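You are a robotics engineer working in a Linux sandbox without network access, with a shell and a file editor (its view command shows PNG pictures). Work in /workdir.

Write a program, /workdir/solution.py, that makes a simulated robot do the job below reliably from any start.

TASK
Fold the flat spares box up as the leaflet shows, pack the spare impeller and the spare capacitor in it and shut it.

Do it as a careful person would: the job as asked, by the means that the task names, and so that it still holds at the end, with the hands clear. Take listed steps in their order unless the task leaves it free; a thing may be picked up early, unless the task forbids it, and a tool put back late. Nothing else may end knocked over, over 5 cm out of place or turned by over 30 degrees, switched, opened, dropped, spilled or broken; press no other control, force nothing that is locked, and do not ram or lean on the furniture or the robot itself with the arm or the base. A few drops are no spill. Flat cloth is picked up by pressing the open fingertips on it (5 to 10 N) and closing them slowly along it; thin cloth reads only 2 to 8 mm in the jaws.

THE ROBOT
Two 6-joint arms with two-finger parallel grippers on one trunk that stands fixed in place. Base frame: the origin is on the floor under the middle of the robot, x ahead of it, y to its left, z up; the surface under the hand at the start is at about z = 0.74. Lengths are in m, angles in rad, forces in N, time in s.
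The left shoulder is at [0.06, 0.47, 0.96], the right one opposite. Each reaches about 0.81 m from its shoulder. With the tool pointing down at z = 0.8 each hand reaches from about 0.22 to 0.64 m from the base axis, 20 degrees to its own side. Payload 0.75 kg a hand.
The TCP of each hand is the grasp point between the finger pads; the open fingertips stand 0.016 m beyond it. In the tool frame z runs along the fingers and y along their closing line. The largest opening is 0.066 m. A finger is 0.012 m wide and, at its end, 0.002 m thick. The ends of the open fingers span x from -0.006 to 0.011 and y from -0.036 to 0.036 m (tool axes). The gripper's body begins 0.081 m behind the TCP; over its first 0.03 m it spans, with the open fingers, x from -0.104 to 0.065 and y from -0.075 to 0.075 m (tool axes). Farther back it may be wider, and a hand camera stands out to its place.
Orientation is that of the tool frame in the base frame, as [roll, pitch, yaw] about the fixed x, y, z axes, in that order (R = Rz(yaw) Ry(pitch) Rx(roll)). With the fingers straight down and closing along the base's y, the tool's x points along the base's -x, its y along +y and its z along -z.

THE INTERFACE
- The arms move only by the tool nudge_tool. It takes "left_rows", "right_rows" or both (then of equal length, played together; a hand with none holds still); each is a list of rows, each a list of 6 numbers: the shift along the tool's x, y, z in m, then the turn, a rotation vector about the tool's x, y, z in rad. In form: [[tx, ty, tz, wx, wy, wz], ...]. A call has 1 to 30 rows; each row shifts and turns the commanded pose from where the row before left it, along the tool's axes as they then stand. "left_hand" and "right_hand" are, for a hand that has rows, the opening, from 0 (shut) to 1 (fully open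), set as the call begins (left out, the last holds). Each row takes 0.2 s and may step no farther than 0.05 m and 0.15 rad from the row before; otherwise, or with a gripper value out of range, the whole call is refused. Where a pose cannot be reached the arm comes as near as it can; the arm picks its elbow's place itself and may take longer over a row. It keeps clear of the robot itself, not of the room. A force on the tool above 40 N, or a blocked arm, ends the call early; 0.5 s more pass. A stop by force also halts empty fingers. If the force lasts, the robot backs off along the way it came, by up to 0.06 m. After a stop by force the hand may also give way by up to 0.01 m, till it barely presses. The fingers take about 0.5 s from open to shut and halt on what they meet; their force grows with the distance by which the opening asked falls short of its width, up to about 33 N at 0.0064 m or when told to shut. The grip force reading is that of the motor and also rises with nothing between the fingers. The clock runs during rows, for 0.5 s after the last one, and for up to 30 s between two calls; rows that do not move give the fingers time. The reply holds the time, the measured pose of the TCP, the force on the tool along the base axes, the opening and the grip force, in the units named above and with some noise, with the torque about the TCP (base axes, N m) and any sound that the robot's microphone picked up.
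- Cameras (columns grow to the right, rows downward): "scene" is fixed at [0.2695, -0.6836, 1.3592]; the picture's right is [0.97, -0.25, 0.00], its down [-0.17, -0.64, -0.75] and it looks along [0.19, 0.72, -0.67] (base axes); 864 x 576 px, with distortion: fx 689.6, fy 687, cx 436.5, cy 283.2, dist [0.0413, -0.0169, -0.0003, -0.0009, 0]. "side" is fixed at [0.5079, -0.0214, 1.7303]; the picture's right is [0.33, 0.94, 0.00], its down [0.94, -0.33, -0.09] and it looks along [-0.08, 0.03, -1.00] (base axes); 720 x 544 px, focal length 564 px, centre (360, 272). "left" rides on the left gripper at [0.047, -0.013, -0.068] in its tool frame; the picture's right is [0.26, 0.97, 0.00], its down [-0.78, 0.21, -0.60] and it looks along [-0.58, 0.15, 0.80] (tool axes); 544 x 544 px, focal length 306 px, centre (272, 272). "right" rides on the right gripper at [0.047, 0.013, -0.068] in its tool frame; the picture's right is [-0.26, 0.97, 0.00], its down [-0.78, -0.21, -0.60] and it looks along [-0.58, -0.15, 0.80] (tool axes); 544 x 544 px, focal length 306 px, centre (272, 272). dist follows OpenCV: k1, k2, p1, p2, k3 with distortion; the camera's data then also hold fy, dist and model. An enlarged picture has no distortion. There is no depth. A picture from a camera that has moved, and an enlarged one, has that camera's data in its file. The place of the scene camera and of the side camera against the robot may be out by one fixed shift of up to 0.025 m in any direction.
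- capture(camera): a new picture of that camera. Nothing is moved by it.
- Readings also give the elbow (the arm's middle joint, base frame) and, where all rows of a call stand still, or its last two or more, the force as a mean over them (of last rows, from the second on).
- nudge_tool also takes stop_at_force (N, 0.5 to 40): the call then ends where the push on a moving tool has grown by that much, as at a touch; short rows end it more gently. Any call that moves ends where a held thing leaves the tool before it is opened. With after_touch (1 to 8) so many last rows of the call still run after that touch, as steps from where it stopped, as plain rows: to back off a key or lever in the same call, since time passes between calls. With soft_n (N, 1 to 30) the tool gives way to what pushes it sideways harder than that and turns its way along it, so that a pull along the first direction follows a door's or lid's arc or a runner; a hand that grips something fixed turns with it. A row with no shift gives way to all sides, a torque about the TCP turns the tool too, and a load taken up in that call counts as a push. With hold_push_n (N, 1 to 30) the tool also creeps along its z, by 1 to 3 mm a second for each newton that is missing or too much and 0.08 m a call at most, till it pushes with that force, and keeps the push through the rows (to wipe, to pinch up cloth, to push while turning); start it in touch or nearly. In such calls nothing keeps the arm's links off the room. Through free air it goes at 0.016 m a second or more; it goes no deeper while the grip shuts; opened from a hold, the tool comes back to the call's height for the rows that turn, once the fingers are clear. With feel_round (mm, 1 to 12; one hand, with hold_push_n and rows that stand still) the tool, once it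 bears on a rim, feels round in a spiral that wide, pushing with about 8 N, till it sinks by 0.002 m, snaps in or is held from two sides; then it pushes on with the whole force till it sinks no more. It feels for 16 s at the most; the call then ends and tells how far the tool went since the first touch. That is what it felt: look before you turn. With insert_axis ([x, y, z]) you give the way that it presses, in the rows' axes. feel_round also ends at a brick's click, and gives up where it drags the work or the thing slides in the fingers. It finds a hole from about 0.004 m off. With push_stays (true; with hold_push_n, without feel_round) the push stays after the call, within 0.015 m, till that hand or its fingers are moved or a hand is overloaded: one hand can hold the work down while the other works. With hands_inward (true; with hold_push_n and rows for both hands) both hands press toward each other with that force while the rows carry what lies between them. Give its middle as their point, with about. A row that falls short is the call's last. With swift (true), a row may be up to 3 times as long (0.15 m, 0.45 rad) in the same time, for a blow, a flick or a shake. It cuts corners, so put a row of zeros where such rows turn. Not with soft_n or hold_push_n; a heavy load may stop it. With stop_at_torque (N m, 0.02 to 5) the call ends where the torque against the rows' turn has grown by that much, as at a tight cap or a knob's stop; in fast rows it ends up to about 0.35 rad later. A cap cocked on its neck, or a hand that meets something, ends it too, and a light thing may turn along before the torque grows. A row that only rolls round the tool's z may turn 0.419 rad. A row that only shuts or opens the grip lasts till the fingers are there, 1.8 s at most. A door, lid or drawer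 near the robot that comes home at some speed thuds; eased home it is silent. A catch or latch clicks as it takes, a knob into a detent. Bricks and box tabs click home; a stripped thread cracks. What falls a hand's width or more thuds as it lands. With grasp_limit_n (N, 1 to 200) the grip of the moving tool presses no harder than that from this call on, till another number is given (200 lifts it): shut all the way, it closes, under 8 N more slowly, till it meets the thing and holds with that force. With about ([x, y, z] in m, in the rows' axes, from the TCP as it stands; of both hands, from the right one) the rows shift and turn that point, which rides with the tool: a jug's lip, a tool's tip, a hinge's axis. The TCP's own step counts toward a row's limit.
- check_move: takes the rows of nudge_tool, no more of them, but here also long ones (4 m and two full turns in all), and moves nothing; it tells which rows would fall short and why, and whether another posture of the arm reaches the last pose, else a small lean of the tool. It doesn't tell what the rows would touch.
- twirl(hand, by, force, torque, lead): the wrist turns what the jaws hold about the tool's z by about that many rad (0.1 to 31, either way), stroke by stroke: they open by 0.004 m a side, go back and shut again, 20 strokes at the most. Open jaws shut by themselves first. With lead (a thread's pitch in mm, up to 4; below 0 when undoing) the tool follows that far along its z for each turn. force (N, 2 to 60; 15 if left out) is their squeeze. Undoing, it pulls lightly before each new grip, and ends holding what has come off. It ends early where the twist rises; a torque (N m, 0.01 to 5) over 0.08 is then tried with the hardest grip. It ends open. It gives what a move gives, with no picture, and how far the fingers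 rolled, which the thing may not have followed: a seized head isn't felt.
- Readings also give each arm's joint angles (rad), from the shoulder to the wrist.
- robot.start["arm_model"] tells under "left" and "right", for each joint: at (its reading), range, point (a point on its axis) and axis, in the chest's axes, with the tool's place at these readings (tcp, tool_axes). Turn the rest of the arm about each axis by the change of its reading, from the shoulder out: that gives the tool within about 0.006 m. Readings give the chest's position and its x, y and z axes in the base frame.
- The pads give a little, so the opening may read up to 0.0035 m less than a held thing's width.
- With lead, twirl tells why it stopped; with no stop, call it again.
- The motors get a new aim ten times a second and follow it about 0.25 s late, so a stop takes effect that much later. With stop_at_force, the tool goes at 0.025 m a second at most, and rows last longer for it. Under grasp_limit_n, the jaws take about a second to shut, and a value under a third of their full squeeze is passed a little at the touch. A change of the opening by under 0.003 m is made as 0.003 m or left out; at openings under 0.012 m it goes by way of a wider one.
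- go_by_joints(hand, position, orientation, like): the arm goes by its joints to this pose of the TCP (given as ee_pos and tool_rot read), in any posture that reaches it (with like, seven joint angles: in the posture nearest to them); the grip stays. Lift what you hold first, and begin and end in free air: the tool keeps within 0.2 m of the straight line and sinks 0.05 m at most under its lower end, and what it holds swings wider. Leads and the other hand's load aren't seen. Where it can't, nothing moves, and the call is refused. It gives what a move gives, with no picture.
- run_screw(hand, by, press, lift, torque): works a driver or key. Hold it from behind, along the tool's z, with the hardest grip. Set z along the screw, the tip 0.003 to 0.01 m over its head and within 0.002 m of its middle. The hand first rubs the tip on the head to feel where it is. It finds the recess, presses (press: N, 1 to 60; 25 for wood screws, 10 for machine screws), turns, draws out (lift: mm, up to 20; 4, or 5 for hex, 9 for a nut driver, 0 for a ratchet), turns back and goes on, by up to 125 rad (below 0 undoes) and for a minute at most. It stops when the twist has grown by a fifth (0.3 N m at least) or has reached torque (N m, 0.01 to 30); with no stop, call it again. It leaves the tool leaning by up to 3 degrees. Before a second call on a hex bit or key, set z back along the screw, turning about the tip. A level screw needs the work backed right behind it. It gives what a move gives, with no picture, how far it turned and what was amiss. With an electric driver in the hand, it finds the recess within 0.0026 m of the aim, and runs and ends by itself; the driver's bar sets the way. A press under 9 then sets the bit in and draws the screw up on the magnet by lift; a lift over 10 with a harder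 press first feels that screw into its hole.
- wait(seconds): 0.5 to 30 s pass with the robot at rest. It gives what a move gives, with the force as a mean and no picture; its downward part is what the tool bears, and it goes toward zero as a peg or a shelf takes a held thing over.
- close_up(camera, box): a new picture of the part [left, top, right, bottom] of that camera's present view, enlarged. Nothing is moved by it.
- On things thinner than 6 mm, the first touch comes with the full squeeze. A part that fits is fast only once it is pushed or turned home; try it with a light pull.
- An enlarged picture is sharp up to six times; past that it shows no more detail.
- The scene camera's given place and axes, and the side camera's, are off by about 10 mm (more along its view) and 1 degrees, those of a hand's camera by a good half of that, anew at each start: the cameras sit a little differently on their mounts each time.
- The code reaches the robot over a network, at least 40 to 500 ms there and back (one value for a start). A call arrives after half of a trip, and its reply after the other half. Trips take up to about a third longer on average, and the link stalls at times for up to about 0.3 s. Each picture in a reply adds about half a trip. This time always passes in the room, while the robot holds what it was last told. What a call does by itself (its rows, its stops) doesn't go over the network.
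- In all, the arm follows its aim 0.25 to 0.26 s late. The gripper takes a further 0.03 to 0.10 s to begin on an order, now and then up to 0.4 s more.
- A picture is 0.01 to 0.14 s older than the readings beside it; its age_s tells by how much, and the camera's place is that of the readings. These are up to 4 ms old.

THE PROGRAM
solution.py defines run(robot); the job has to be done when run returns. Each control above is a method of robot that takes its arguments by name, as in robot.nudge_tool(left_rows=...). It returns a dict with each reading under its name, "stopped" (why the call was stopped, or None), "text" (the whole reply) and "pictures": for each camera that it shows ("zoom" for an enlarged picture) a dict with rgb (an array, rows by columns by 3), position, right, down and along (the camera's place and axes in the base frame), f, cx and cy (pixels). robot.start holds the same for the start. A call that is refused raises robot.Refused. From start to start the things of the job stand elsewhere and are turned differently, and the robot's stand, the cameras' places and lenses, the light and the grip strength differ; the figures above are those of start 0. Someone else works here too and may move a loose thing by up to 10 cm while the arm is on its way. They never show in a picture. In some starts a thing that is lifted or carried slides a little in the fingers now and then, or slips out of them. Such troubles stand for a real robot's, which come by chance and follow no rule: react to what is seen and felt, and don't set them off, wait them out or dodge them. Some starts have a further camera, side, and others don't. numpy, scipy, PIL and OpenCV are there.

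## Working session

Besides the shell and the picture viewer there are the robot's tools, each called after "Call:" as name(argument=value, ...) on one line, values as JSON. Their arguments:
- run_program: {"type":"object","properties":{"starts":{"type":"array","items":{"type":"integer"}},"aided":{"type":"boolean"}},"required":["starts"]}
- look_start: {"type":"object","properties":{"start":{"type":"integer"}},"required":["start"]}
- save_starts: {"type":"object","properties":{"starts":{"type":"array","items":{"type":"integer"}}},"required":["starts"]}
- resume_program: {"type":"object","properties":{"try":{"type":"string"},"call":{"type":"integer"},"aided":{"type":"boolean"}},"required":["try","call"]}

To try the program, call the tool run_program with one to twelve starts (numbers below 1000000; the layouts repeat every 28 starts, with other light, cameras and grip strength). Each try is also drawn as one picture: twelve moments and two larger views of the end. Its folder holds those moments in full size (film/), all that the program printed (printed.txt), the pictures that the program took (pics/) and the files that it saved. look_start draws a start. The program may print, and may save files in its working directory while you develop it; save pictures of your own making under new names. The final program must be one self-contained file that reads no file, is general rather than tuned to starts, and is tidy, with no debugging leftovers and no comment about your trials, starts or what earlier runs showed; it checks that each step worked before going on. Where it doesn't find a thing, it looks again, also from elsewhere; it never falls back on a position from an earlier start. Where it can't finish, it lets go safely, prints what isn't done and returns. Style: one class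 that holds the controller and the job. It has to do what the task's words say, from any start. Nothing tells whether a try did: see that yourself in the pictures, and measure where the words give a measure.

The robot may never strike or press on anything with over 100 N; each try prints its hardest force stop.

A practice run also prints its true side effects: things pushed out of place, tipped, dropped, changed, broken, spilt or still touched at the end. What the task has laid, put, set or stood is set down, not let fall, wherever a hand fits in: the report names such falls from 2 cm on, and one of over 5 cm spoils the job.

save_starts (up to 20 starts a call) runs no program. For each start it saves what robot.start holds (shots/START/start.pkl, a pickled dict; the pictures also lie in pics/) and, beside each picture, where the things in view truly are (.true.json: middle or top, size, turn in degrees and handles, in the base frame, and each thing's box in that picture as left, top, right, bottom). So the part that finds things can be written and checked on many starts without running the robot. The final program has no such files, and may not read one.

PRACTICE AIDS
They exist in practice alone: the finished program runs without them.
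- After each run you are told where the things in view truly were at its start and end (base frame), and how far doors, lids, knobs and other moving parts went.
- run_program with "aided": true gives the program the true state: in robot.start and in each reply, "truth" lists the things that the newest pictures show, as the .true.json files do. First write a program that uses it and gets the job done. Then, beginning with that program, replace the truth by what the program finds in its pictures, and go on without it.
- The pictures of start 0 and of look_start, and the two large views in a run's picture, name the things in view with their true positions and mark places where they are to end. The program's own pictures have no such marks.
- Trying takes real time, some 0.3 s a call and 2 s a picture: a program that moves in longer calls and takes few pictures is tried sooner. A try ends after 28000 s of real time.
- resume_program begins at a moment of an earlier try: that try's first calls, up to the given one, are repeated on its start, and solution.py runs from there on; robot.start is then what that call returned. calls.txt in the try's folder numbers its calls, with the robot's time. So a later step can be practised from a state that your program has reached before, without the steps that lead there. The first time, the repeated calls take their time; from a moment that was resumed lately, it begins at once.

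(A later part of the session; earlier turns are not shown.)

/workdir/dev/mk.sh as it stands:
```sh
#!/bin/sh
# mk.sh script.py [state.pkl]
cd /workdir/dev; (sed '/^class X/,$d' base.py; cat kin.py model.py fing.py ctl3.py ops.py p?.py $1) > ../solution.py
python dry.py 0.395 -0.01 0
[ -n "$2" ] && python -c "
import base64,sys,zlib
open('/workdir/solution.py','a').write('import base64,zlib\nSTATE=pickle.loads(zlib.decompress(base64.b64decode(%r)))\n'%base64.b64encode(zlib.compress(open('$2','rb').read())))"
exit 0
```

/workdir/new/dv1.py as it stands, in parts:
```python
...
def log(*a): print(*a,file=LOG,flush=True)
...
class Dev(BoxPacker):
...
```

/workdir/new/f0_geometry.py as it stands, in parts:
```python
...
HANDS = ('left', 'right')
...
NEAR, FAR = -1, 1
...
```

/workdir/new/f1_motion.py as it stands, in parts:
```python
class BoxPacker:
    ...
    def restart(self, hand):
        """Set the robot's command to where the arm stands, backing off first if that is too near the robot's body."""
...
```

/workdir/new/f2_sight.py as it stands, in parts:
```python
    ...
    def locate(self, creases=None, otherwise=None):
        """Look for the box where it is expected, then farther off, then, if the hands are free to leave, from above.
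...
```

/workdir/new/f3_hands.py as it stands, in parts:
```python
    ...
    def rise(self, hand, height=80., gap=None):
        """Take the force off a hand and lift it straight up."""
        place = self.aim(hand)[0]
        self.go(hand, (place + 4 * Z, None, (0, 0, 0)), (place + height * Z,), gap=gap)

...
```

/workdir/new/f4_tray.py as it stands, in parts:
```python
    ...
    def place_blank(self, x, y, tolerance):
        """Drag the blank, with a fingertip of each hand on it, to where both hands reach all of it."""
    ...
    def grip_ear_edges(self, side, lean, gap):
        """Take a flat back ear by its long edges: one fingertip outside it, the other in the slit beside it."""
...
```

```bash
cd /workdir/new; cat f5_lid.py f6_spares.py
```

```text
    # ------------------------------------------------------------------ folding the back and the lid

    def grip_front_wall(self):
        hand = self.front
        self.tip[hand] = self.fingertip()
        for _ in range(3):
            self.approach({hand: ((0, WALL_Y, 90), down(90))}, {hand: 44})
            self.go(hand, ((0, WALL_Y, 22),))
            self.go(hand, gap=0, stay=3)
            if 6.5 < self.gap(hand) < 11:
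                return
            self.go(hand, (), ((0, WALL_Y, 90),), gap=44)
        raise RuntimeError('the front wall could not be gripped')

    def shift_tray(self, *goal, tolerance=12):
        """Slide the tray by its front wall to a place and yaw on the bench."""
        for tries in range(5):
            shift, angle = self.way_to(*goal)
            if max(np.linalg.norm(shift), 2.4 * abs(angle)) < tolerance + 2 * tries:
                return
            self.grip_front_wall()
            self.carry(self.front, *goal)
            self.go(self.front, (), (self.aim(self.front)[0] + 70 * Z,), gap=30)
            self.locate()
        raise RuntimeError('the tray could not be slid into place')

    def fold_back_ears(self):
        self.shift_tray(385, 0, tolerance=7)
        self.hold_down(self.front, (0, WALL_Y), down(0, 35), 12, height=WALL_TOP)
        self.fold_ears(self.rear, 1)
        self.rise(self.front, 40)
        self.park(self.rear)

    def crease_back_wall(self):
        """Pin the back wall and tip the tray up, so that the lid afterwards stands clear of the bench."""
        hand, pin, hinge = self.front, self.rear, np.array([0, BACK_Y, CARD / 2])
        self.grip_front_wall()
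        self.carry(hand, *LID_WORK)
        self.hold_down(pin, (0, BACK_Y + 13), down(180, 38), 16, gap=0)
        place, rotation = self.aim(hand)

        def at(angle):
            return hinge + turn(X, -angle) @ (place - hinge), turn(X, -angle) @ rotation

        self.go(hand, *map(at, range(8, 33, 8)), step=10, stay=8)
        self.go(hand, *map(at, (26, 20)), step=10)
        self.move({hand: [at(16), at(8), at(0)], pin: [(self.aim(pin)[0] + (0, 10, 70) * np.array(k), None, (0, 0, 0)) for k in (.2, .6, 1)]}, step=12)
        self.angles['back'] = 13.
        self.swing({pin: ((0, 330, 150), turn(X, -52) @ down(90))}, {pin: OPEN})
        self.go(hand, (), (self.aim(hand)[0] + 70 * Z,), gap=30)
        self.locate({'back': 4., 'lid': 2.})

    def hold_lid(self, x, y, force):
        """Press the lid, which stands a little off the bench, flat with the front hand."""
        hand, spot = self.front, np.array([x, y, CARD])
        rotation, shift = fold(self.angles)['lid']
        self.go(hand, (rotation @ spot + shift + 8 * Z, down(180, -36)))
        self.go(hand, (spot, None, -10 * Z), step=4)
        for _ in range(3):
            if self.place(hand)[2] > CARD + 2.5 and self.push(hand)[2] < 28:
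                self.go(hand, (None, None, self.force[hand] - 5 * Z))
        self.press(hand, force)

    def release_lid(self):
        place = self.aim(self.front)[0]
        self.go(self.front, (place + 3 * Z, None, (0, 0, 0)), (place + 30 * Z,), step=5)
        self.go(self.front, (place + 85 * Z,))

    def start_lid_flap(self, name):
        """Put a finger under a wing or the flap, press the lid flat and lift the finger."""
        hand, holder, fork = self.rear, self.front, turn(X, -52) @ down(90)
        if name == 'flap':
            out, hinge, hold = Y, np.array([0, FLAP_Y, 0]), (0, 200)
            way = [(27, 7), (25, 12), (20, 19), (13, 24), (4, 27), (-5, 26)]
        else:
            out, hinge, hold = name[1] * X, np.array([name[1] * WING_X, 232, 0]), (name[1] * 25, 200)
            way = [(32, 7), (30, 12), (26, 17), (20, 21), (13, 24), (7, 25)]
        way = [hinge + out * outside + Z * z for outside, z in way]
        self.tip[hand], self.tip[holder] = self.fingertip(OPEN / 2), self.fingertip(x=TIP_X[1])
        self.approach({hand: (way[0] + (0, 55, 50), fork), holder: ((*hold, 88), down(180, -36))}, {hand: OPEN, holder: OPEN},
                      {'back': 4., 'lid': 2.})
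        self.go(hand, (way[0] + 50 * Y,), (way[0],), step=12)
        self.hold_lid(*hold, 20)
        self.go(hand, *[(place, None, 6 * Z - (2 + k) * out) for k, place in enumerate(way[1:])], step=4, stay=4)
        self.go(hand, (way[-1] + 28 * out, None, (0, 0, 0)), (way[-1] + 28 * out + (0, 35, 25),), (way[0] + (0, 55, 80),))
        self.release_lid()
        self.angles[name] = 50.
        self.locate({name: 20., 'back': 4.})

    def overfold_wing(self, side, angle):
        hand, holder, hinge = self.rear, self.front, np.array([side * WING_X, 228, 0])
        self.approach({hand: (hinge + (0, 30, 110), down(180, 20)), holder: ((0, 150, 88), down(180, -36))})
        self.hold_lid(0, 150, 18)
        self.overfold(hand, hinge, side * X, down(180, 20), WING, angle)
        self.release_lid()
        self.angles['wing', side] = 92.
        self.locate({('wing', side): 18., 'back': 4.})

    def fold_wings_and_flap(self):
        """The wings are creased to stand square; the flap only half way, so that it later grips the front wall."""
        for name in (('wing', NEAR), ('wing', FAR), 'flap'):
            for _ in self.tries(name, 25, 4):
                if self.angles.get('back', 0) < 6:
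                    self.crease_back_wall()
                self.shift_tray(*LID_WORK, tolerance=35)
                self.start_lid_flap(name)
        for side in (NEAR, FAR):
            for more in self.tries(('wing', side), 87, 3):
                self.shift_tray(*LID_WORK, tolerance=35)
                self.overfold_wing(side, 157 + 4 * more)

    @staticmethod
    def behind_lid(back, lid, along, force=2.):
        """The rear hand's pose against the outside of the lid, at these crease angles."""
        rotation, shift = fold({'back': back, 'lid': lid})['lid']
        clear = 16.5 * np.tan(np.radians(np.clip(62 - back - lid, 0, 58))) + 4.9 * abs(np.sin(np.radians(back + lid - 142)))
        place = rotation @ (0, along, -clear) + shift
        return place + max(8 - place[2], 0) * np.array([0, .8, 1]), down(180, 38), force * rotation[:, 2]

    @staticmethod
    def on_flap(lid, flap, along, force=0.):
        """The front hand's pose with one fingertip on the flap, this far from its crease, and the other on the lid."""
        placed = fold({'back': 90, 'lid': lid, 'flap': flap})
        (rotation, shift), (lid_rotation, lid_shift) = placed['flap'], placed['lid']
        place = rotation @ (0, FLAP_Y + along, 0) + shift
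        tilt = np.degrees(np.arcsin((place - lid_shift) @ lid_rotation[:, 2] / STRADDLE)) + lid - 90
        return place, turn(X, tilt) @ down(90), force * rotation[:, 2]

    def push_back_wall_up(self, along, lids):
        """Hold the tray down and bring the back wall upright, by a push on the lid at this y of the blank.

        lids holds the lid's own angle at the start and at the end.
        """
        hand, first = self.rear, max(self.angles['back'] - 20, 8)
        start = self.behind_lid(first, lids[0], along + 4, 0)
        outside = start[0] + 65 * Y + 3 * Z
        self.tip[hand] = self.fingertip()
        self.swing({hand: (outside + (0, 20, 80), start[1])}, {hand: OPEN})
        self.hold_down(self.front, (0, WALL_Y), down(180, -45), 16, height=WALL_TOP)
        self.go(hand, (outside,), start)
        self.go(hand, *[self.behind_lid(*at, along) for at in np.linspace((first, lids[0]), (90, lids[1]), 10)[1:]], step=15)

    def raise_back_wall(self):
        """Crease the back wall so far that the open lid stays clear of the bench and of the leaflet."""
        for _ in self.tries('back', 24, 3):
            self.shift_tray(*LID_WORK, tolerance=35)
            before = self.angles['back']
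            self.push_back_wall_up(250, (0, 0))
            self.call('wait', seconds=2)
            self.go(self.rear, *[self.behind_lid(back, 0, 250, 0) for back in (75, 60, 45, 33)], ((0, 290, 95),), step=15)
            self.rise(self.front, 40)
            self.park(self.rear)
            self.angles.update(back=36., lid=0.)
            self.locate({'back': 8., 'lid': 4.}, {'back': before})

    def straddle_flap(self):
        """Bend the lid over the tray and hand it over to the front hand; the rear hand then backs the back wall.

        A lid that is creased already is pushed near its crease, or it would bend before the back wall stands.
        """
        front, rear = self.front, self.rear
        if self.angles['lid'] < 20:
            along = 185
            self.push_back_wall_up(250, (0, 0))
            self.go(rear, *[self.behind_lid(90, *at) for at in ((10, 235), (20, 215), (30, 198), (42, along), (55, along))], step=10)
        else:
            along = 147
            self.push_back_wall_up(along, (45, 63))
        self.go(front, (self.aim(front)[0] + 4 * Z, None, (0, 0, 0)), ((0, -102, 70),))
        self.go(rear, self.behind_lid(90, 63, along, 3), step=5)
        self.tip = {front: self.fingertip(-STRADDLE / 2), rear: self.fingertip(x=TIP_X[1])}
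        place, rotation, _ = self.on_flap(63, 56, 29)
        self.go(front, ((0, -115, 82),), ((0, -140, 140), rotation), (place + 35 * Z,), gap=STRADDLE)
        self.go(front, (place + 12 * Z,), (place,), step=5)
        self.go(rear, (self.aim(rear)[0] + (0, 6, 8), None, (0, 0, 0)), ((0, 90, 66),), ((0, 90, 42),),
                ((0, 77, 42), None, -2 * Y), step=10)

    def steer_flap_in(self):
        """Bend the flap past square and bring it down behind the front wall. Returns whether it went in freely."""
        hand = self.front
        self.go(hand, *[self.on_flap(*at) for at in ((63, 70, 29, 1), (63, 85, 29, 2), (64, 97, 29, 3), (67, 105, 29, 3))], step=3)
        miss = Y * (self.aim(hand)[0] - self.place(hand) + self.place(self.rear) - self.aim(self.rear)[0] - 1)
        way = [self.on_flap(*at) for at in ((70, 106, 28, 3), (73, 106, 27, 3), (76, 105, 25, 3), (79, 102, 21, 3))]
        return (self.go(hand, *[(place + miss, *rest) for place, *rest in way], step=3, stop_at_force=22)
                and np.linalg.norm(self.place(hand) - self.aim(hand)[0]) < 7)

    def tuck_lid_in(self):
        front, rear = self.front, self.rear
        self.straddle_flap()
        entered = self.steer_flap_in()
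        self.tip[front] = self.fingertip(STRADDLE / 2)
        if entered:
            self.go(front, (self.aim(front)[0] - 8 * Y, None, (0, 0, 0)), (None, down(90)), step=4)
            self.go(front, ((0, -33, WALL_TOP), None, -3 * Z), step=3, stay=3)
            self.call('wait', seconds=5)
        self.go(front, (self.aim(front)[0] + (0, -3, 15), None, (0, 0, 0)), step=3)
        self.go(front, ((0, -60, 135),), ((0, -140, 200),))
        self.go(rear, ((0, 100, 42), None, (0, 0, 0)), ((0, 170, 40),), ((0, 260, 130),))
        self.angles.update(back=88., lid=92., flap=86.)
        self.locate({'back': 4., 'lid': 4.}, LID_SPRUNG)

    def press_lid_flush(self):
        hand, spot = self.front, np.array([0, -48., WALL_TOP])
        self.tip[hand] = self.fingertip()
        self.approach({hand: (spot + 45 * Z, down(180))}, {hand: OPEN})
        self.go(hand, (spot + 16 * Z,), (spot + 4 * Z,), step=6)
        for _ in range(8):
            proud = self.place(hand)[2] - WALL_TOP + 1.5
            if proud < .6 or self.push(hand)[2] > 22:
                break
            self.go(hand, (self.aim(hand)[0] - Z * min(proud, 3),), step=1.5)
        self.call('wait', seconds=10)
        self.rise(hand, 60)
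        self.park(hand)
        self.call('wait', seconds=8)
        self.locate({'back': 4., 'lid': 4.}, LID_SPRUNG)

    def is_shut(self, within):
        return self.angles['back'] > 82 and self.angles['back'] + self.angles['lid'] > 180 - within

    def shut_lid(self):
        for _ in range(4):
            if not self.is_shut(12):
                self.shift_tray(395, -80)
                self.tuck_lid_in()
            if self.is_shut(12):
                self.press_lid_flush()
                if self.is_shut(3):
                    return
        raise RuntimeError('the lid would not stay shut')

    # ------------------------------------------------------------------ the spares

    def bench_map(self, view, height):
        """A view laid on a level plane over the bench, one pixel to the mm, its rows along x."""
        place, axes = self.camera(view)
        points = np.stack(np.meshgrid(*map(np.arange, *BENCH), [self.table + height], indexing='ij'), -1)[:, :, 0]
        return cv2.remap(cv2.GaussianBlur(view['rgb'].astype('f4'), (0, 0), .8),
                         project(view, (points - place) @ axes).astype('f4'), None, cv2.INTER_LINEAR)

    def dark_things(self, view, heights):
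        """The outlines of the dark, colourless things that stand free and fill their footprint between two heights."""
        colours, upper = (self.bench_map(view, height) for height in heights)
        lights = colours.max(2), upper.max(2)
        seen = np.r_[lights[0][lights[0] > 0], 1.]
        level = np.median(seen[seen > .55 * np.percentile(seen, 90)])
        around = cv2.morphologyEx(cv2.blur(lights[0], (5, 5)), cv2.MORPH_CLOSE, np.ones((121, 121), 'u1'))
        for share in (.6, .52, .68):
            dark = [cv2.morphologyEx((light < share * np.clip(around, .8 * level, 1.2 * level)).astype('u1'),
                                     cv2.MORPH_CLOSE, np.ones((5, 5), 'u1')) for light in lights]
            labels = cv2.connectedComponents(cv2.morphologyEx(dark[0], cv2.MORPH_OPEN, np.ones((5, 5), 'u1')))[1]
            solid = cv2.morphologyEx(dark[0] & dark[1], cv2.MORPH_OPEN, np.ones((3, 3), 'u1'))
            for contour in cv2.findContours(solid, cv2.RETR_LIST, cv2.CHAIN_APPROX_NONE)[0]:
                if not 300 < cv2.contourArea(contour) < 9000:
                    continue
                blob = cv2.drawContours(0 * solid, [contour], 0, 1, -1) > 0
                whole = labels == np.sort(labels[blob])[blob.sum() // 2]
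                if whole.sum() < 1.6 * blob.sum() + 1200:
                    ring = (cv2.dilate(whole.astype('u1'), np.ones((13, 13), 'u1')) > 0) & ~whole
                    ratio = (np.median(colours[blob], 0) + 8) / (np.median(colours[ring], 0) + 8)
                    if ratio[0] < 1.1 * ratio[2] and ratio[0] < .72:
                        yield contour

    def brass_bush(self, view, near):
        """The pixel of the bench map, close to a given one, with the bright ring on the impeller's dark hub."""
        radii = np.hypot(*np.mgrid[-16:17, -16:17])
        ring, hub = (radii > 4) & (radii < 8), (radii > 10) & (radii < 16)
        match = cv2.filter2D(np.log(self.bench_map(view, 26.)[..., 0] + 20), -1, ring / ring.sum() - hub / hub.sum())
        rows, columns = np.indices(match.shape)
        match[np.hypot(columns - near[0], rows - near[1]) > 18] = 0
        return np.unravel_index(match.argmax(), match.shape)[::-1] if match.max() > .3 else near

    def spot(self, view, name):
        """The place of a spare on the bench and the heading of its short side, or None if it is not seen."""
        spare = SPARES[name]
        for contour in self.dark_things(view, spare.heights):
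            middle, reach = cv2.minEnclosingCircle(contour)
            on_bench = (np.abs(BENCH[0] + middle[::-1] - BENCH.mean(0)) < np.ptp(BENCH, axis=0) / 2 - BENCH_RIM).all()
            if on_bench and spare.areas[0] < cv2.contourArea(contour) < spare.areas[1] and -11 < reach - spare.radius < 6:
                centre, size, angle = cv2.minAreaRect(contour)
                middle = centre if name == 'capacitor' else self.brass_bush(view, middle)
                return np.r_[BENCH[0] + middle[::-1], self.table], 90 * (size[0] < size[1]) - angle
        return None

    @staticmethod
    def hand_for(place):
        return 'left' if place[1] > 0 else 'right'

    def stand_aside(self, *hands):
        """Bring the hands, by default both, up to their own sides, one after the other."""
        for hand in hands or HANDS:
            if np.abs(self.joints[hand] - self.posture(*ASIDE)).max() > .01:
                self.swing_joints({hand: self.posture(*ASIDE)}, {hand: OPEN})

    def look_down(self, place, height, attempt):
        """A view from straight over a place on the bench, or as near as an arm gets; each attempt turns it anew."""
        hand = self.hand_for(place)
        if np.linalg.norm(self.aim(hand)[0][:2] - self.from_bench(place, np.eye(3))[0][:2]) > 130:
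            self.stand_aside(hand)
        self.stand_aside(HANDS[hand == 'left'])
        side = 1 if hand == 'right' else -1
        outward = unit((place - SHOULDER * (1, side, 1)) * (X + Y))
        rotation = down(np.degrees(np.arctan2(outward[1], outward[0])) - 90 + side * (-35, 35, -70, 70)[attempt % 4], 20)
        self.tip[hand] = self.fingertip()
        above = place - rotation @ (-15, 0, height)
        for offset in sorted(range(-300, 200, 15), key=abs):
            goal = self.from_bench(above + offset * outward, rotation)
            if self.reaches(hand, *goal):
                self.swing({hand: goal}, {hand: OPEN})
                break
        return self.capture(hand)

    def bench_views(self, name):
        """Views from high over the bench, beginning where a spare was last seen, and now and then from the fixed cameras."""
        first = 1 if name == 'impeller' else -1
        places = [self.last_seen[name]] * 2 if name in self.last_seen else []
        places += [np.array([x, y * side, self.table]) for x, y in LOOKOUTS for side in (first, -first)]
        for attempt, place in enumerate(places):
            yield self.look_down(place, 250, attempt)
            if attempt % 6 == 1:
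                self.stand_aside()
                yield from (self.capture(camera) for camera in self.cameras if camera not in HANDS)

    def guesses(self, name):
        """Places where a spare may lie."""
        if name in self.last_seen:
            yield self.last_seen[name]
        for view in self.bench_views(name):
            found = self.spot(view, name)
            if found:
                yield found[0]

    def find(self, name):
        """The place and heading of a spare, measured from close over it."""
        for place in self.guesses(name):
            for attempt in range(4):
                found = self.spot(self.look_down(place, 150, attempt), name)
                if found and np.linalg.norm(found[0] - place) < 20:
                    self.last_seen[name] = found[0]
                    return found
                place = found[0] if found else place
        raise RuntimeError(f'the {name} was not found')

    def in_tray(self, place):
        return (np.abs(self.from_bench(place, np.eye(3))[0][:2]) < (SIDE_X, BACK_Y)).all()

    def choose_grip(self, name, hand, place, heading):
        """The tool's rotation and the jaws' opening for a spare: upright if it can be, off the leaflet and the walls."""
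        grips = [(heading + k * 90, 44 + 16 * (k % 2), 3 * (k % 2)) for k in range(4)]
        if name == 'impeller':
            grips = [(angle, 50, 0) for angle in range(0, 360, 30)]
        choices, walled = [], self.in_tray(place)
        for (angle, gap, cost), lean in product(grips, (0,) if walled else (0, -15, -28, -40, 15, 28, 40)):
            tip, rotation = self.from_bench(place + SPARES[name].depth * Z, down(angle, lean))
            if self.reaches(hand, tip, rotation) and self.reaches(hand, tip + 50 * Z, rotation):
                bracket = (place + down(angle, lean) @ (-104, 0, -97))[0]
                cost += abs(lean) / 10 + max(bracket - 630, 220 - bracket, 0) / 10 + abs(self.solve(hand, tip, rotation)[5]) / 3
                cost += walled * max(0, *(np.abs(tip) + np.abs(rotation) @ (17, gap / 2 + 20, 0))[:2] - (92, 68))
                choices.append((cost, rotation, gap))
        if not choices:
            raise RuntimeError(f'the {name} lies out of reach')
        return min(choices, key=lambda choice: choice[0])[1:]

    def holds(self, hand, name):
        """Whether the jaws are on the spare; it is noted as being where the hand is."""
        self.last_seen[name] = (self.origin + self.axes @ self.place(hand)) * (X + Y) + self.table * Z
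        return SPARES[name].widths[0] < self.gap(hand) < SPARES[name].widths[1]

    def let_go(self, hand):
        place = self.aim(hand)[0]
        self.go(hand, (place, None, (0, 0, 0)), gap=min(max(self.gap(hand) + 14, 40), OPEN), stay=2)
        self.go(hand, (place + 20 * Z,), (place * (X + Y) + Z * max(place[2] + 25, 90),))

    def pick(self, name, place, heading):
        """Grip a spare and lift it just off the bench. Returns the hand that has it, or None."""
        hand, depth = self.hand_for(place), SPARES[name].depth
        rotation, gap = self.choose_grip(name, hand, place, heading)
        spot = self.from_bench(place, rotation)[0]
        self.swing({hand: (spot + 75 * Z, rotation)}, {hand: gap})
        self.go(hand, (spot + 36 * Z,))
        self.go(hand, (spot + depth * Z,), step=3, stop_at_force=14)
        if self.place(hand)[2] < depth + 5:
            self.go(hand, gap=0, stay=3)
            if self.holds(hand, name) and self.go(hand, (spot + (depth + 14) * Z,), step=5) and self.holds(hand, name):
                return hand
        self.let_go(hand)
        return None

    def convey(self, hand, goal, turns):
        """Carry what the hand holds level to a place, with the least of these turns that the arm can make."""
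        place, rotation = self.aim(hand)
        for angle in sorted(turns, key=abs):
            parts = np.linspace(0, 1, 3 + int(max(abs(angle) / 20, np.linalg.norm(goal - place) / 40)))[1:]
            way = [(place + (goal - place) * (k, k, 0), turn(Z, angle * k) @ rotation) for k in parts]
            if all(self.reaches(hand, *pose) for pose in way):
                return self.go(hand, *way)
        return False

    def set_down(self, hand, name, floor):
        """Lower a spare onto a floor at this height and let go. Returns whether it was held to the last."""
        place = self.aim(hand)[0] * (X + Y) + (floor + SPARES[name].depth) * Z
        self.go(hand, (place + 10 * Z,), step=10)
        self.go(hand, (place, None, -2 * Z), step=2, stop_at_force=14)
        held = self.holds(hand, name)
        self.let_go(hand)
        return held

    def clear_of_box(self, place, margin):
        offsets = edges(self.angles)[0] - self.from_bench(place, np.eye(3))[0]
        return np.hypot(offsets[:, 0], offsets[:, 1]).min() > margin

    def put_aside(self, hand, name):
        """Set the spare in the hand down at that hand's end of the bench."""
        places = [np.array([510., y if hand == 'left' else -y, self.table]) for y in (430, 460, 490, 520, 550)]
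        place = next((place for place in places if self.clear_of_box(place, SPARES[name].radius + 50)), places[-1])
        arrived = self.convey(hand, self.from_bench(place, np.eye(3))[0], range(-150, 151, 30))
        return self.set_down(hand, name, 0.) and arrived

    def make_room(self):
        """Move the spares that lie where the blank will be worked on."""
        for name, spare in SPARES.items():
            for _ in range(6):
                place, heading = self.find(name)
                x, y, _ = self.handed @ place
                if not (-300 < y + spare.radius and y - spare.radius < 350 and x - spare.radius < 590):
                    if self.clear_of_box(place, spare.radius + 25):
                        break
                hand = self.pick(name, place, heading)
                if hand and self.put_aside(hand, name):
                    break
            else:
                raise RuntimeError(f'the {name} could not be moved out of the way')
        self.stand_aside()

    def lies_at(self, slot):
        """Whether something other than card shows at this place in the tray."""
        place = self.origin + self.axes @ slot
        colours = self.bench_map(self.look_down(place, 150, 0), 18.) + 8
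        warmth, (x, y) = np.log(colours[..., 0] / colours[..., 2]), (place[:2] - BENCH[0]).astype(int)
        card = np.percentile(warmth[x - 60:x + 60, y - 60:y + 60], 80)
        return np.percentile(warmth[x - 15:x + 16, y - 15:y + 16], 30) < card - CARD_STEP / 2

    def carry_in(self, hand, name, slot):
        """Bring the spare in the hand over the side wall to its slot, low as long as can be. Returns whether it got there."""
        spare, tip = SPARES[name], self.aim(hand)[0]

        def square_turns():
            closing = self.aim(hand)[1][:, 1]
            return 90 - np.degrees(np.arctan2(closing[1], closing[0])) + 180 * np.arange(-2, 2)

        if not self.in_tray(self.last_seen[name]):
            other, side = HANDS[hand == 'left'], 1 if hand == self.front else -1
            self.swing({other: ((-270 * side, -30, 170), down(90 * side, -10))})
            self.locate()
            tip = side * (SIDE_X + spare.radius + 18) * X
            if not self.convey(hand, tip, square_turns()):
                return False
        return self.go(hand, (tip * (X + Y) + (WALL_TOP + 11 + spare.depth) * Z,)) and self.convey(hand, slot, square_turns())

    def pack(self, name, end):
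        """Set a spare down in the open tray, toward this end of it."""
        slot = end * SPARES[name].slot * X
        for _ in range(8):
            place, heading = self.find(name)
            if name in self.laid and np.linalg.norm(self.from_bench(place, np.eye(3))[0] - slot) < 12:
                return
            self.laid.discard(name)
            hand = self.pick(name, place, heading)
            if not hand:
                continue
            if abs(self.aim(hand)[1][2, 0]) > .1:
                self.put_aside(hand, name)
            elif self.carry_in(hand, name, slot):
                if self.set_down(hand, name, CARD):
                    self.laid.add(name)
                    if self.lies_at(slot):
                        return
            elif self.holds(hand, name):
                self.set_down(hand, name, 0.)
            else:
                self.let_go(hand)
        raise RuntimeError(f'the {name} could not be packed')

    def pack_spares(self):
        """With the lid turned away from the robot, each hand reaches the tray from its own side."""
        self.shift_tray(370, 0, -90)
        end = 1 if self.hand_for(self.last_seen['impeller']) == self.front else -1
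        self.pack('impeller', end)
        self.pack('capacitor', -end)
        self.stand_aside()
```

```bash
cd /workdir/new; cat dv0.py dv1.py xall.py mk.sh; ls; ls ../runs/087_start31 | head -30
```

```text
# ---------------------------------------------------------------- development overlay
import pickle,copy,sys
from PIL import Image
QLO=np.array([-3.054,-1.815,0.035,-3.054,-1.833,-3.054]); QHI=np.array([3.054,1.222,3.107,3.054,2.199,3.054])
BOXES={'rail':(-28,22,-75,75,-108,-78),'motor':(-45,25,-40,40,-150,-90),'brk':(-105,-30,-23,23,-140,-81),'cam':(25,64,-29,4,-100,-54),'wrist':(-22,22,-35,35,-220,-140)}
def _pts(b):
    lo,hi=np.array(b[::2],float),np.array(b[1::2],float); g=[np.linspace(l,u,max(2,int((u-l)/14)+1)) for l,u in zip(lo,hi)]
    G=np.stack(np.meshgrid(*g),-1).reshape(-1,3); return G[((G==lo)|(G==hi)).any(1)]
BP={k:_pts(b) for k,b in BOXES.items()}
def body(h,q,g):
    p,R=forward(h,q); w=p-R@Z*HAND; e=SHOULDER+about_z(q[0])@about_y(q[1]+CRANK)@Z*UPPER_ARM; e=MIRROR@e if h=='left' else e
    R=R@MIRROR if h=='right' else R; P={k:v@R.T+p for k,v in BP.items()}
    F=[(xx,s*(g/2+yy),16-d) for s in (1,-1) for d in np.linspace(0,60,9) for xx in (8.3+.21*d,-1.5-.35*d) for yy in (.09*d,2.3+min(.42*d,22))]
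    P['fing']=np.array(F)@R.T+p
    u=unit(e-w); a=unit(np.cross(u,Z)); b=np.cross(u,a)
    P['arm']=np.array([w+u*d+a*i+b*j for d in range(0,300,25) for i in(-22,22) for j in(-22,22)])
    return P,p,R
def sdf(P,b):
    lo,hi=np.array(b[::2]),np.array(b[1::2]); d=np.maximum(lo-P,P-hi); return (np.linalg.norm(np.maximum(d,0),axis=1)+np.minimum(d.max(1),0)).min()
def wrist_reach(q): p,R=forward('right',q); return np.linalg.norm(p-R@Z*HAND-SHOULDER)
TRUE={'front wall':'front','wall top':'top','inner wall':'inner','back wall':'back','lid':'lid','lid flap':'flap'}
for _w,_k in (('right',1),('left',-1)): TRUE.update({_w+' side':('side',_k),_w+' front ear':('front ear',_k),_w+' back ear':('back ear',_k),_w+' lid wing':('wing',_k)})
def short(n): return n if isinstance(n,str) else {'side':'side','front ear':'ear','back ear':'rear','wing':'wing'}[n[0]]+'-+'[n[1]>0]
LOG=open('log.txt','w'); DRY=False; STATE=None
def log(*a): print(*a,file=LOG,flush=True)
I=lambda v:','.join(str(int(round(e))) for e in v)
class Dev(BoxPacker):
    calls=0; quiet=False
    def __init__(s,robot,state=None):
        super().__init__(robot); s.truth={}; s.oldA={}; s.oldP=''; s.grip={h:66 for h in HANDS}; s.first=robot.start['pictures']; s.note(robot.start)
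        if state: s.__dict__.update(state); robot.start['pictures']=s.first; s.quiet=s.keep_views=False
    def note(s,r):
        for t in r.get('truth',[]) or []: s.truth[t['name'].replace('flat spares box','').strip()]=t
    def call(s,name,**kw):
        s.calls+=1; r=super().call(name,**kw); s.note(r)
        if r.get('stopped'): log('STOP',r['stopped'][:150])
        if name in('nudge_tool','wait'):
            ex=[l[:200] for l in r['text'].split('\n') if l and not l.startswith(('left_','right_','left joints','right joints','chest','clock','stops so','stopped in'))]
            if ex: log('   TEXT',ex)
        return r
    def mark(s,name):
        if DRY: return
        d={k:v for k,v in s.__dict__.items() if k not in('robot','reply')}; d['calls']=s.calls
        d['first']={c:{**p,'rgb':np.zeros((*p['rgb'].shape[:2],0),'u1')} for c,p in s.first.items()}
        pickle.dump(d,open(f'state_{name}.pkl','wb')); log('MARK',name,s.calls)
    def trueA(s):
        f=lambda n:n if isinstance(n,str) or s.front=='right' else (n[0],-n[1])
        return {f(TRUE[k]):v['now'] for k,v in s.truth.items() if k in TRUE}
    def info(s):
        if '' not in s.truth: return ''
        t=s.truth['']; A=s.trueA(); ch={k:v for k,v in A.items() if abs(v-s.oldA.get(k,0))>1.5}; s.oldA.update(ch)
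        now=f"@{I(np.array(t['centre'])*1000)} {t['yaw']:.0f} {t['tilt']} rel {I((s.axes.T@(np.array(t['centre'])*1000-s.origin))[:2])}"; old=s.oldP; s.oldP=now
        return '| '+' '.join(f'{short(k)}={v:.0f}' for k,v in ch.items())+(' '+now if now!=old else '')
    def where(s):
        f=sys._getframe(2)
        while f.f_code.co_name in('go','move','swing','swing_joints','follow','track','track_either','locate'): f=f.f_back
        return f.f_code.co_name[:11]+':'+str(f.f_lineno-f.f_code.co_firstlineno)
    def follow(s,paths,gaps,**kw):
        s.grip.update(gaps); tag=s.where()
        if DRY: s.clear({h:[q for q,_ in v] for h,v in paths.items()},tag)
        ok=super().follow(paths,gaps,**kw)
        if not DRY and not s.quiet and not tag.startswith(('find_bl','survey','approach','park','look_d','stand_a')):
            for h in paths: p=s.place(h); log(f"{tag} {h[0]} {I(p)} e{I(p-s.aim(h)[0])} F{I(s.push(h))} g{s.gap(h):.1f}/{s.reply[h+'_finger_force']:.0f}",s.info())
        return ok
    def track(s,views,creases,reach):
        o,A=s.origin.copy(),dict(s.angles); ok=super().track(views,creases,reach); T=s.trueA()
        e=f"err {I(s.origin[:2]-np.array(s.truth['']['centre'][:2])*1000)} {(np.degrees(np.arctan2(s.axes[0,1],s.axes[1,1]))+s.truth['']['yaw']+180)%360-180:.1f}" if '' in s.truth else ''
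        log('  see',s.where(),s.calls,'ok' if ok else 'FAIL',' '.join(f"{v['fitted']}/{v['tested']}" for v in views),'moved',I((s.origin-o)[:2]),e,' '.join(f'{short(k)}={s.angles.get(k,0):.0f}({T.get(k,np.nan):.0f})' for k,v in creases.items() if v>2.5 or abs(s.angles.get(k,0)-T.get(k,s.angles.get(k,0)))>4),s.info())
        if not ok or getattr(s,'keep_views',False): pickle.dump((views,o,s.axes,A,s.rig,creases,T),open(f'see{s.calls:03d}.pkl','wb'))
        return ok
    def calibrate(s,views,reach):
        ok=super().calibrate(views,reach); log('calib',ok,' '.join(f"{v['fitted']}/{v['tested']}" for v in views),I(s.origin),s.info(),'slack',round(max(np.linalg.norm(v['slack'][3:]) for v in views),1))
        if not ok: pickle.dump((views,s.origin,s.axes,{},s.rig,{},{}),open(f'see{s.calls:03d}.pkl','wb'))
        return ok
    def as_view(s,*a): return None if DRY else super().as_view(*a)
    def locate(s,*a,**k): return True if DRY else super().locate(*a,**k)
    def gap(s,h): return {'holds':35,'let_go':35,'grip_ear_edges':40,'grip_front_wall':8,'squeeze_walls':8}.get(sys._getframe(1).f_code.co_name,2) if DRY else super().gap(h)
    def press(s,*a):
        if not DRY: super().press(*a)
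    def snapshot(s,name,P=(0,-60,30),half=120,cam='scene'):
        if DRY: return
        if cam in HANDS: Image.fromarray(s.call('capture',camera=cam)['pictures'][cam]['rgb']).save(name+'.png'); return
        v=s.as_view(cam,s.first[cam]); R,t=s.to_camera(v); c=R@P+t; u=project(v,c); k=v['f']*half/c[2]; Hh,W=v['rgb'].shape[:2]
        Image.fromarray(s.call('close_up',camera=cam,box=[int(max(0,u[0]-k*1.4)),int(max(0,u[1]-k)),int(min(W,u[0]+k*1.4)),int(min(Hh,u[1]+k))])['pictures']['zoom']['rgb']).save(name+'.png')
    def clear(s,qs,tag):
        n=max(len(v) for v in qs.values()); worst={}
        def low(k,d,lim):
            if d<lim and d<worst.get(k,99): worst[k]=d
        T=fold(s.angles)
        for k in sorted({*range(0,n,2),n-1}):
            Bd={h:body(h,qs[h][k] if h in qs else s.joints[h],s.grip[h]) for h in HANDS}
            for h,g in (HANDS,HANDS[::-1]):
                _,p,R=Bd[g]
                for a,P in Bd[h][0].items():
                    L=(P-p)@R
                    if np.linalg.norm(L,axis=1).min()<260:
                        for b,box in BOXES.items(): low(f'{h[0]}.{a}-{b}',sdf(L,box),14)
                    if h in qs:
                        low(f'{h[0]}.{a}-plate',sdf(P,(-500,165,-600,600,0,830)),14); low(f'{h[0]}.{a}-leaflet',sdf(P-np.outer(P[:,2]-740,[.35,0,0]),(615,900,-300,300,0,1000)),5)
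                        if a!='fing':
                            low(f'{h[0]}.{a}-table',P[:,2].min()-740,10); Lb=(P-s.origin)@s.axes
                            if Lb[:,2].min()<280:
                                for nm,(Q,t) in T.items():
                                    if t.any(): pl=PANELS[nm][3]; low(f'{h[0]}.{a}-{nm}',sdf((Lb-t)@Q,(pl[:,0].min(),pl[:,0].max(),pl[:,1].min(),pl[:,1].max(),0,3)),8)
                        elif tag.startswith(('find','appr','park','surv')): low(f'{h[0]}.fing-table',P[:,2].min()-740,25)
                if h in qs:
                    q=qs[h][k]; low(h[0]+'.reach',606-wrist_reach(q),14); low(h[0]+'.q5',np.degrees(abs(q[4])),17); low(h[0]+'.limit',np.degrees(min((q-QLO).min(),(QHI-q).min())),5)
        if worst: log('   !!',tag,' '.join(f'{k}={v:.0f}' for k,v in sorted(worst.items(),key=lambda e:e[1])[:4]))
    def spares(s): return ' '.join(f"{n[6:9]}@{I(np.array(t['centre'])*1000)}/{t['yaw']:.0f}/{t['tilt']}" for n,t in s.truth.items() if n.startswith('spare '))
    def spot(s,v,n):
        if DRY: return s.last_seen.get(n,DRYSPOT[n]),23.
        r=super().spot(v,n); log('  spot',s.calls,n[:3],r and (I(r[0][:2]),round(r[1])),s.spares()); return r
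    def lies_at(s,slot):
        r=DRY or super().lies_at(slot); log('  lies',r,s.spares()); return r
    def withdraw(s): log('GIVE UP',repr(sys.exc_info()[1])); super().withdraw()
DRYSPOT={'impeller':np.array([534,-287,740.]),'capacitor':np.array([410,256,740.])}
def _wrap(n):
    f=getattr(BoxPacker,n)
    def g(s,*a):
        import time; t=time.process_time(); r=f(s,*a); log('DONE',n,round(s.reply['clock']),'cpu',round(time.process_time()-t)); s.mark(n); return r
    setattr(Dev,n,g)
for _n in 'find_blank make_room fold_sides fold_front_ears fold_front_wall fold_back_ears fold_wings_and_flap raise_back_wall pack_spares shut_lid'.split(): _wrap(_n)
STEPS='find_blank make_room fold_sides fold_front_ears fold_front_wall fold_back_ears fold_wings_and_flap raise_back_wall pack_spares shut_lid'.split()
def run_from(robot,first=None,last=None):
    s=Dev(robot,STATE); i=STEPS.index(first) if first else 0; j=STEPS.index(last) if last else 99
    for k,n in enumerate(STEPS):
        if k<i or k>j: setattr(Dev,n,lambda s:None)
    s.run(); s.snapshot('end',(0,0,30),170); log(s.info(),s.spares())
def run(robot): run_from(robot)
#!/bin/sh
# mk.sh script.py [state.pkl]
cd /workdir/new; cat f[0-8]_*.py dv0.py dv1.py $1 > ../solution.py
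[ -n "$2" ] && python -c "
import base64,sys,zlib
open('/workdir/solution.py','a').write('import base64,zlib\nSTATE=pickle.loads(zlib.decompress(base64.b64decode(%r)))\n'%base64.b64encode(zlib.compress(open('$2','rb').read())))"
python dry.py 2>&1 | tail -${N:-14}
dry.py
dv0.py
dv1.py
f0_geometry.py
f1_motion.py
f2_sight.py
f3_hands.py
f4_tray.py
f5_lid.py
f6_spares.py
f7_job.py
f9_run.py
mk.sh
x1.py
x10.py
x11.py
x12.py
x2.py
x3.py
x4.py
x5.py
x6.py
x7.py
x8.py
x9.py
xall.py
calls.txt
end.png
film
film.png
log.txt
pics
printed.txt
see392.pkl
see808.pkl
solution.py
state_find_blank.pkl
state_fold_back_ears.pkl
state_fold_front_ears.pkl
state_fold_front_wall.pkl
state_fold_sides.pkl
state_fold_wings_and_flap.pkl
state_make_room.pkl
state_pack_spares.pkl
state_raise_back_wall.pkl
state_shut_lid.pkl
```

```bash
cd /workdir; for s in 29 30 31 33 34 35 36 38; do echo "== $s"; grep -n "STOP\|GIVE\|lies\|Stopped\|box is" runs/087_start$s/log.txt | cut -c1-170; tail -3 runs/087_start$s/log.txt | cut -c1-220; done
```

```text
== 29
348:  lies True imp@372,-19,755/-14/0 cap@507,432,752/76/0
364:  lies True imp@372,-19,755/-14/0 cap@368,63,755/90/0
DONE shut_lid 1042 cpu 3
MARK shut_lid 611
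|  @397,-82,741 0 0 rel -1,4 imp@421,-81,755/75/0 cap@339,-83,755/179/0
== 30
315:  lies True imp@361,-30,755/-87/0 cap@510,431,752/20/0
331:  lies True imp@361,-30,755/-87/0 cap@363,54,755/91/0
DONE shut_lid 1104 cpu 5
MARK shut_lid 588
|  @388,-93,741 -1 0 rel -4,0 imp@415,-95,755/2/0 cap@331,-92,755/-180/0
== 31
70:STOP stopped in row 13 (left hand): the held thing left the tool; the commanded pose is now the measured one
456:STOP stopped in row 5 (right hand): the force on the tool changed by as much as was asked; the commanded pose now lies on the row's line, as far along as t
460:  lies True imp@365,-27,755/113/0 cap@498,435,752/126/0
476:  lies True imp@364,-27,755/113/0 cap@364,53,755/90/0
DONE shut_lid 1303 cpu 4
MARK shut_lid 808
|  @394,-85,741 -1 0 rel -5,2 imp@419,-84,755/-158/0 cap@339,-83,755/179/0
== 33
327:  lies True imp@374,-28,755/-26/0 cap@410,456,752/113/0
343:  lies True imp@374,-28,755/-26/0 cap@370,58,755/90/0
DONE shut_lid 1096 cpu 3
MARK shut_lid 599
|  @395,-86,741 -1 0 rel -2,0 imp@423,-83,755/63/0 cap@336,-86,755/179/0
== 34
335:  lies True imp@379,-23,755/40/0 cap@505,432,752/-82/0
356:STOP stopped in row 6 (left hand): the force on the tool changed by as much as was asked; the commanded pose now lies on the row's line, as far along as th
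360:  lies True imp@379,-23,755/40/0 cap@375,63,755/-91/0
DONE shut_lid 1081 cpu 3
MARK shut_lid 619
|  @395,95,741 -178 0 rel 1,-3 imp@367,90,755/-49/0 cap@453,95,755/-180/0
== 35
301:  lies True imp@364,-32,755/94/0 cap@506,427,752/-136/0
317:  lies True imp@364,-32,755/94/0 cap@367,55,755/-89/0
DONE shut_lid 1014 cpu 3
MARK shut_lid 557
|  @392,-91,741 -1 0 rel -8,-2 imp@421,-92,755/-176/0 cap@334,-88,755/0/0
== 36
72:STOP stopped in row 9 (left hand): the held thing left the tool; the commanded pose is now the measured one
345:  lies True imp@372,-30,755/-98/0 cap@515,432,752/-88/0
361:  lies True imp@372,-30,755/-98/0 cap@372,60,755/-88/0
DONE shut_lid 981 cpu 4
MARK shut_lid 627
|  @400,-85,741 0 0 rel 4,0 imp@430,-87,755/-9/0 cap@340,-85,755/1/0
== 38
315:  lies True imp@373,-22,755/87/0 cap@507,437,752/113/0
340:  lies True imp@373,-22,755/87/0 cap@366,62,755/92/0
DONE shut_lid 1000 cpu 3
MARK shut_lid 587
|  @397,-83,741 0 0 rel 2,7 imp@424,-83,755/176/0 cap@340,-88,755/-179/0
```

```bash
cd /workdir; sed -n 64,96p runs/087_start36/log.txt | cut -c1-200; grep -l "held thing left" runs/0[6-8]*/log.txt; grep -B2 -A3 "held thing left" runs/0[6-8]*/log.txt | grep -A3 -B3 "start_side:9" | cut -c1-200 | head -60; grep -h "start_side:14" runs/0[6-8]*/log.txt | grep -o "side[+-]=[0-9]*" | sort | uniq -c
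```

```text
place_blank:16 r 1,-93,74 e-1,1,1 F-2,-1,-5 g0.0/17 | 
  see place_blank:19 99 ok 88/90 65/122 220/222 227/235 moved 2,1 err -4,-1 0.7  |  @401,-8,742 0 0 rel 4,1
  see approach:4 104 ok 79/81 64/120 235/239 241/246 moved 0,0 err -4,0 0.7  | 
grip_ear_ed:9 l 149,103,19 e1,3,-1 F1,-1,3 g42.3/0 | 
grip_ear_ed:10 l 151,102,1 e2,2,1 F-19,13,10 g41.2/0 | 
grip_ear_ed:12 l 140,101,1 e3,1,1 F19,-10,-5 g42.3/0 | 
grip_ear_ed:14 l 138,101,2 e0,1,1 F11,-5,3 g40.5/18 |  @399,-8,741 0 0 rel 2,0
grip_ear_ed:17 l 139,100,1 e0,0,0 F-15,9,13 g40.5/18 |  @400,-9,742 0 0 rel 3,0
STOP stopped in row 9 (left hand): the held thing left the tool; the commanded pose is now the measured one
start_side:9 l 95,102,2 e-1,1,-4 F0,0,2 g0.0/16 | side+=4 @406,-8,742 1 0 rel 9,1
start_side:14 l 91,100,77 e0,-1,1 F-1,2,-5 g52.2/0 |  @401,-8,742 2 0 rel 4,1
  see start_side:16 117 ok 78/87 66/103 225/227 201/205 moved 1,0 err -3,-1 1.1 side+=3(4) |  @401,-8,742 2 0 rel 3,1
  see approach:4 122 ok 74/75 66/125 235/240 250/254 moved 0,0 err -3,-1 1.0  | 
grip_ear_ed:9 l 149,101,17 e0,1,-3 F4,-2,4 g41.4/0 | 
grip_ear_ed:10 l 149,100,1 e1,0,1 F-16,10,9 g40.7/0 | 
grip_ear_ed:12 l 139,101,1 e1,1,1 F18,-11,-5 g41.4/0 |  @400,-9,741 2 0 rel 2,0
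grip_ear_ed:14 l 137,102,2 e0,2,1 F14,-8,0 g41.4/0 |  @398,-9,742 2 0 rel 0,0
grip_ear_ed:17 l 136,101,1 e-2,1,0 F-15,10,13 g40.5/21 |  @397,-8,742 2 0 rel -1,1
start_side:9 l 92,100,6 e-1,0,-1 F3,-1,3 g40.5/21 | side+=52 rear+=2 @399,-11,742 3 1 rel 1,-2
carry:3 l 123,96,7 e-2,-1,-1 F-7,7,5 g40.5/21 |  @426,-11,743 1 1 rel 28,-2
start_side:14 l 86,100,75 e-2,0,-3 F7,-6,-6 g52.4/0 | side+=24 @425,-10,742 1 0 rel -3,0
  see start_side:16 134 ok 60/77 61/117 208/213 230/237 moved -6,-1 err -3,-1 0.2 side+=24(24) |  @425,-10,742 1 0 rel 3,1
  see approach:4 139 ok 103/109 59/100 225/243 216/220 moved 0,-1 err -3,-2 0.2  |  @425,-10,742 1 0 rel 3,2
grip_ear_ed:9 l -149,101,20 e-1,1,0 F2,-2,4 g42.6/0 | 
grip_ear_ed:10 l -150,101,1 e-1,1,1 F0,3,19 g42.8/1 | 
grip_ear_ed:12 l -139,99,1 e-2,-1,1 F-6,9,5 g42.8/1 |  @428,-11,742 1 0 rel 6,1
grip_ear_ed:14 l -138,100,1 e-1,0,0 F-9,9,14 g41.6/0 |  @429,-11,742 1 0 rel 7,1
grip_ear_ed:17 l -138,100,1 e0,0,0 F7,-9,0 g40.5/22 |  @430,-10,742 1 0 rel 8,2
start_side:9 l -94,100,5 e0,0,-2 F-10,8,4 g40.5/22 | side-=51 @431,-11,743 1 1 rel 9,1
carry:3 l -140,97,6 e2,0,-1 F10,-8,-6 g40.5/22 |  @385,-15,743 1 1 rel -37,-2
start_side:14 l -88,101,76 e0,1,-2 F7,-7,-5 g52.4/0 | side-=24 @386,-16,742 2 0 rel 14,2
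  see start_side:16 151 ok 104/108 44/104 204/215 229/231 moved 9,1 err -5,-1 0.9 side-=24(24) |  @386,-16,742 2 0 rel 5,1
  see approach:4 157 ok 224/225 60/62 193/210 249/251 moved 0,0 err -5,-1 0.9  | 
runs/072_start0/log.txt
runs/072_start6/log.txt
runs/072_start9/log.txt
runs/073_start9/log.txt
runs/074_start1/log.txt
runs/074_start13/log.txt
runs/074_start17/log.txt
runs/074_start19/log.txt
runs/075_start10/log.txt
runs/075_start11/log.txt
runs/075_start18/log.txt
runs/075_start3/log.txt
runs/075_start5/log.txt
runs/075_start7/log.txt
runs/082_start18/log.txt
runs/087_start31/log.txt
runs/087_start36/log.txt
runs/087_start31/log.txt-grip_ear_ed:14 l 136,102,2 e-1,2,1 F12,-7,3 g41.9/0 |  @387,-9,742 4 0 rel -8,3
runs/087_start31/log.txt-grip_ear_ed:17 l 136,101,1 e-1,1,0 F-14,9,14 g40.5/21 |  @386,-10,742 4 0 rel -9,2
runs/087_start31/log.txt:STOP stopped in row 13 (left hand): the held thing left the tool; the commanded pose is now the measured one
runs/087_start31/log.txt-start_side:9 l 91,103,1 e-1,2,-3 F0,0,3 g0.0/15 | side+=13 @396,-10,742 5 0 rel 1,2
runs/087_start31/log.txt-start_side:14 l 85,102,72 e-2,0,-2 F6,-8,-7 g51.5/0 |  @394,-11,742 6 0 rel -1,1
runs/087_start31/log.txt-  see start_side:16 110 ok 81/98 39/39 222/225 224/247 moved 3,-2 err 4,-3 0.9 side+=12(13) |  @394,-11,742 6 0 rel -4,3
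--
runs/087_start36/log.txt-grip_ear_ed:14 l 138,101,2 e0,1,1 F11,-5,3 g40.5/18 |  @399,-8,741 0 0 rel 2,0
runs/087_start36/log.txt-grip_ear_ed:17 l 139,100,1 e0,0,0 F-15,9,13 g40.5/18 |  @400,-9,742 0 0 rel 3,0
runs/087_start36/log.txt:STOP stopped in row 9 (left hand): the held thing left the tool; the commanded pose is now the measured one
runs/087_start36/log.txt-start_side:9 l 95,102,2 e-1,1,-4 F0,0,2 g0.0/16 | side+=4 @406,-8,742 1 0 rel 9,1
runs/087_start36/log.txt-start_side:14 l 91,100,77 e0,-1,1 F-1,2,-5 g52.2/0 |  @401,-8,742 2 0 rel 4,1
runs/087_start36/log.txt-  see start_side:16 117 ok 78/87 66/103 225/227 201/205 moved 1,0 err -3,-1 1.1 side+=3(4) |  @401,-8,742 2 0 rel 3,1
      4 side+=
      1 side+=0
      1 side+=15
      1 side+=16
      2 side+=20
      3 side+=21
     13 side+=22
     19 side+=23
      2 side+=24
      1 side+=32
      1 side+=4
      1 side-=21
      1 side-=22
     16 side-=23
     18 side-=24
      2 side-=25
      1 side-=26
```

```bash
cd /workdir; sed -n 95,116p runs/087_start31/calls.txt | cut -c1-200; cat new/x12.py new/x11.py | head -60
```

```text
95 196.8 s capture
96 197.2 s close_up
97 197.7 s close_up
98 199.3 s nudge_tool
99 201.4 s nudge_tool
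100 203.7 s nudge_tool
101 206.1 s nudge_tool
102 207.7 s nudge_tool
103 211.3 s nudge_tool
104 212.3 s go_by_joints
105 213.3 s go_by_joints
106 215.0 s nudge_tool
107 215.3 s capture
108 215.7 s capture
109 216.1 s close_up
110 216.5 s close_up
111 220.6 s nudge_tool
112 220.8 s capture
113 221.2 s capture
114 221.6 s close_up
115 222.1 s close_up
116 223.8 s nudge_tool
def run(robot):
    s=Dev(robot,STATE); s.angles.update(FRONT_SPRUNG); s.hold_down(s.rear, (0, 30), down(180, 38), 14); s.tip[s.front]=s.fingertip(); s.swing({s.front:((0,-80,80),down(90))}); s.gather_walls(); s.seat_tabs()
def run(robot):
    f=BoxPacker.seat_tabs; g=BoxPacker.squeeze_walls; n=[0]
    def seat(s):
        n[0]+=1
        if n[0]>1 or DRY: return f(s)
        h=s.front; s.tip[h]=s.fingertip(); s.rise(s.rear); s.park(s.rear)
        s.go(h, ((0, -80, 15), None, (0, 0, 0)), (), ((0, -80, 80),), gap=OPEN, step=12)
        s.angles.update(front=89.5, top=82., inner=98.); s.locate(otherwise=FRONT_SPRUNG)
    Dev.seat_tabs=seat
    Dev.squeeze_walls=lambda s: g(s) and (DRY or n[0]>2)
    run_from(robot,'fold_front_wall','fold_back_ears')
```

```bash
cd /workdir/new; cat > x13.py <<'E'
def run(robot):
    s=Dev(robot,STATE)
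    for h in HANDS: s.restart(h)
    s.angles={('side',FAR):12.}; s.locate({('side',FAR):5.})
    for d in (-1.4,-2.,-2.6,-1.,-3.2,-1.4,-2.,-2.6,-1.,-1.7):
        s.place_blank(392,-10,14)
        ok=s.grip_ear_edges(FAR,-22,42+d); log('TRY',d,ok,s.angles)
        if ok: s.rise(s.rear,70,gap=52); s.locate({('side',FAR):5.})
E
./mk.sh x13.py ../runs/087_start31/state_make_room.pkl
```

```text
TRY -1.0 True {('side', 1): 12.0}
   TEXT ['heard: click']
TRY -3.2 True {('side', 1): 12.0}
TRY -1.4 True {('side', 1): 12.0}
   TEXT ['heard: click']
TRY -2.0 True {('side', 1): 12.0}
   TEXT ['heard: click']
   TEXT ['heard: click']
TRY -2.6 True {('side', 1): 12.0}
   TEXT ['heard: click']
TRY -1.0 True {('side', 1): 12.0}
   TEXT ['heard: click']
TRY -1.7 True {('side', 1): 12.0}
time 135
```

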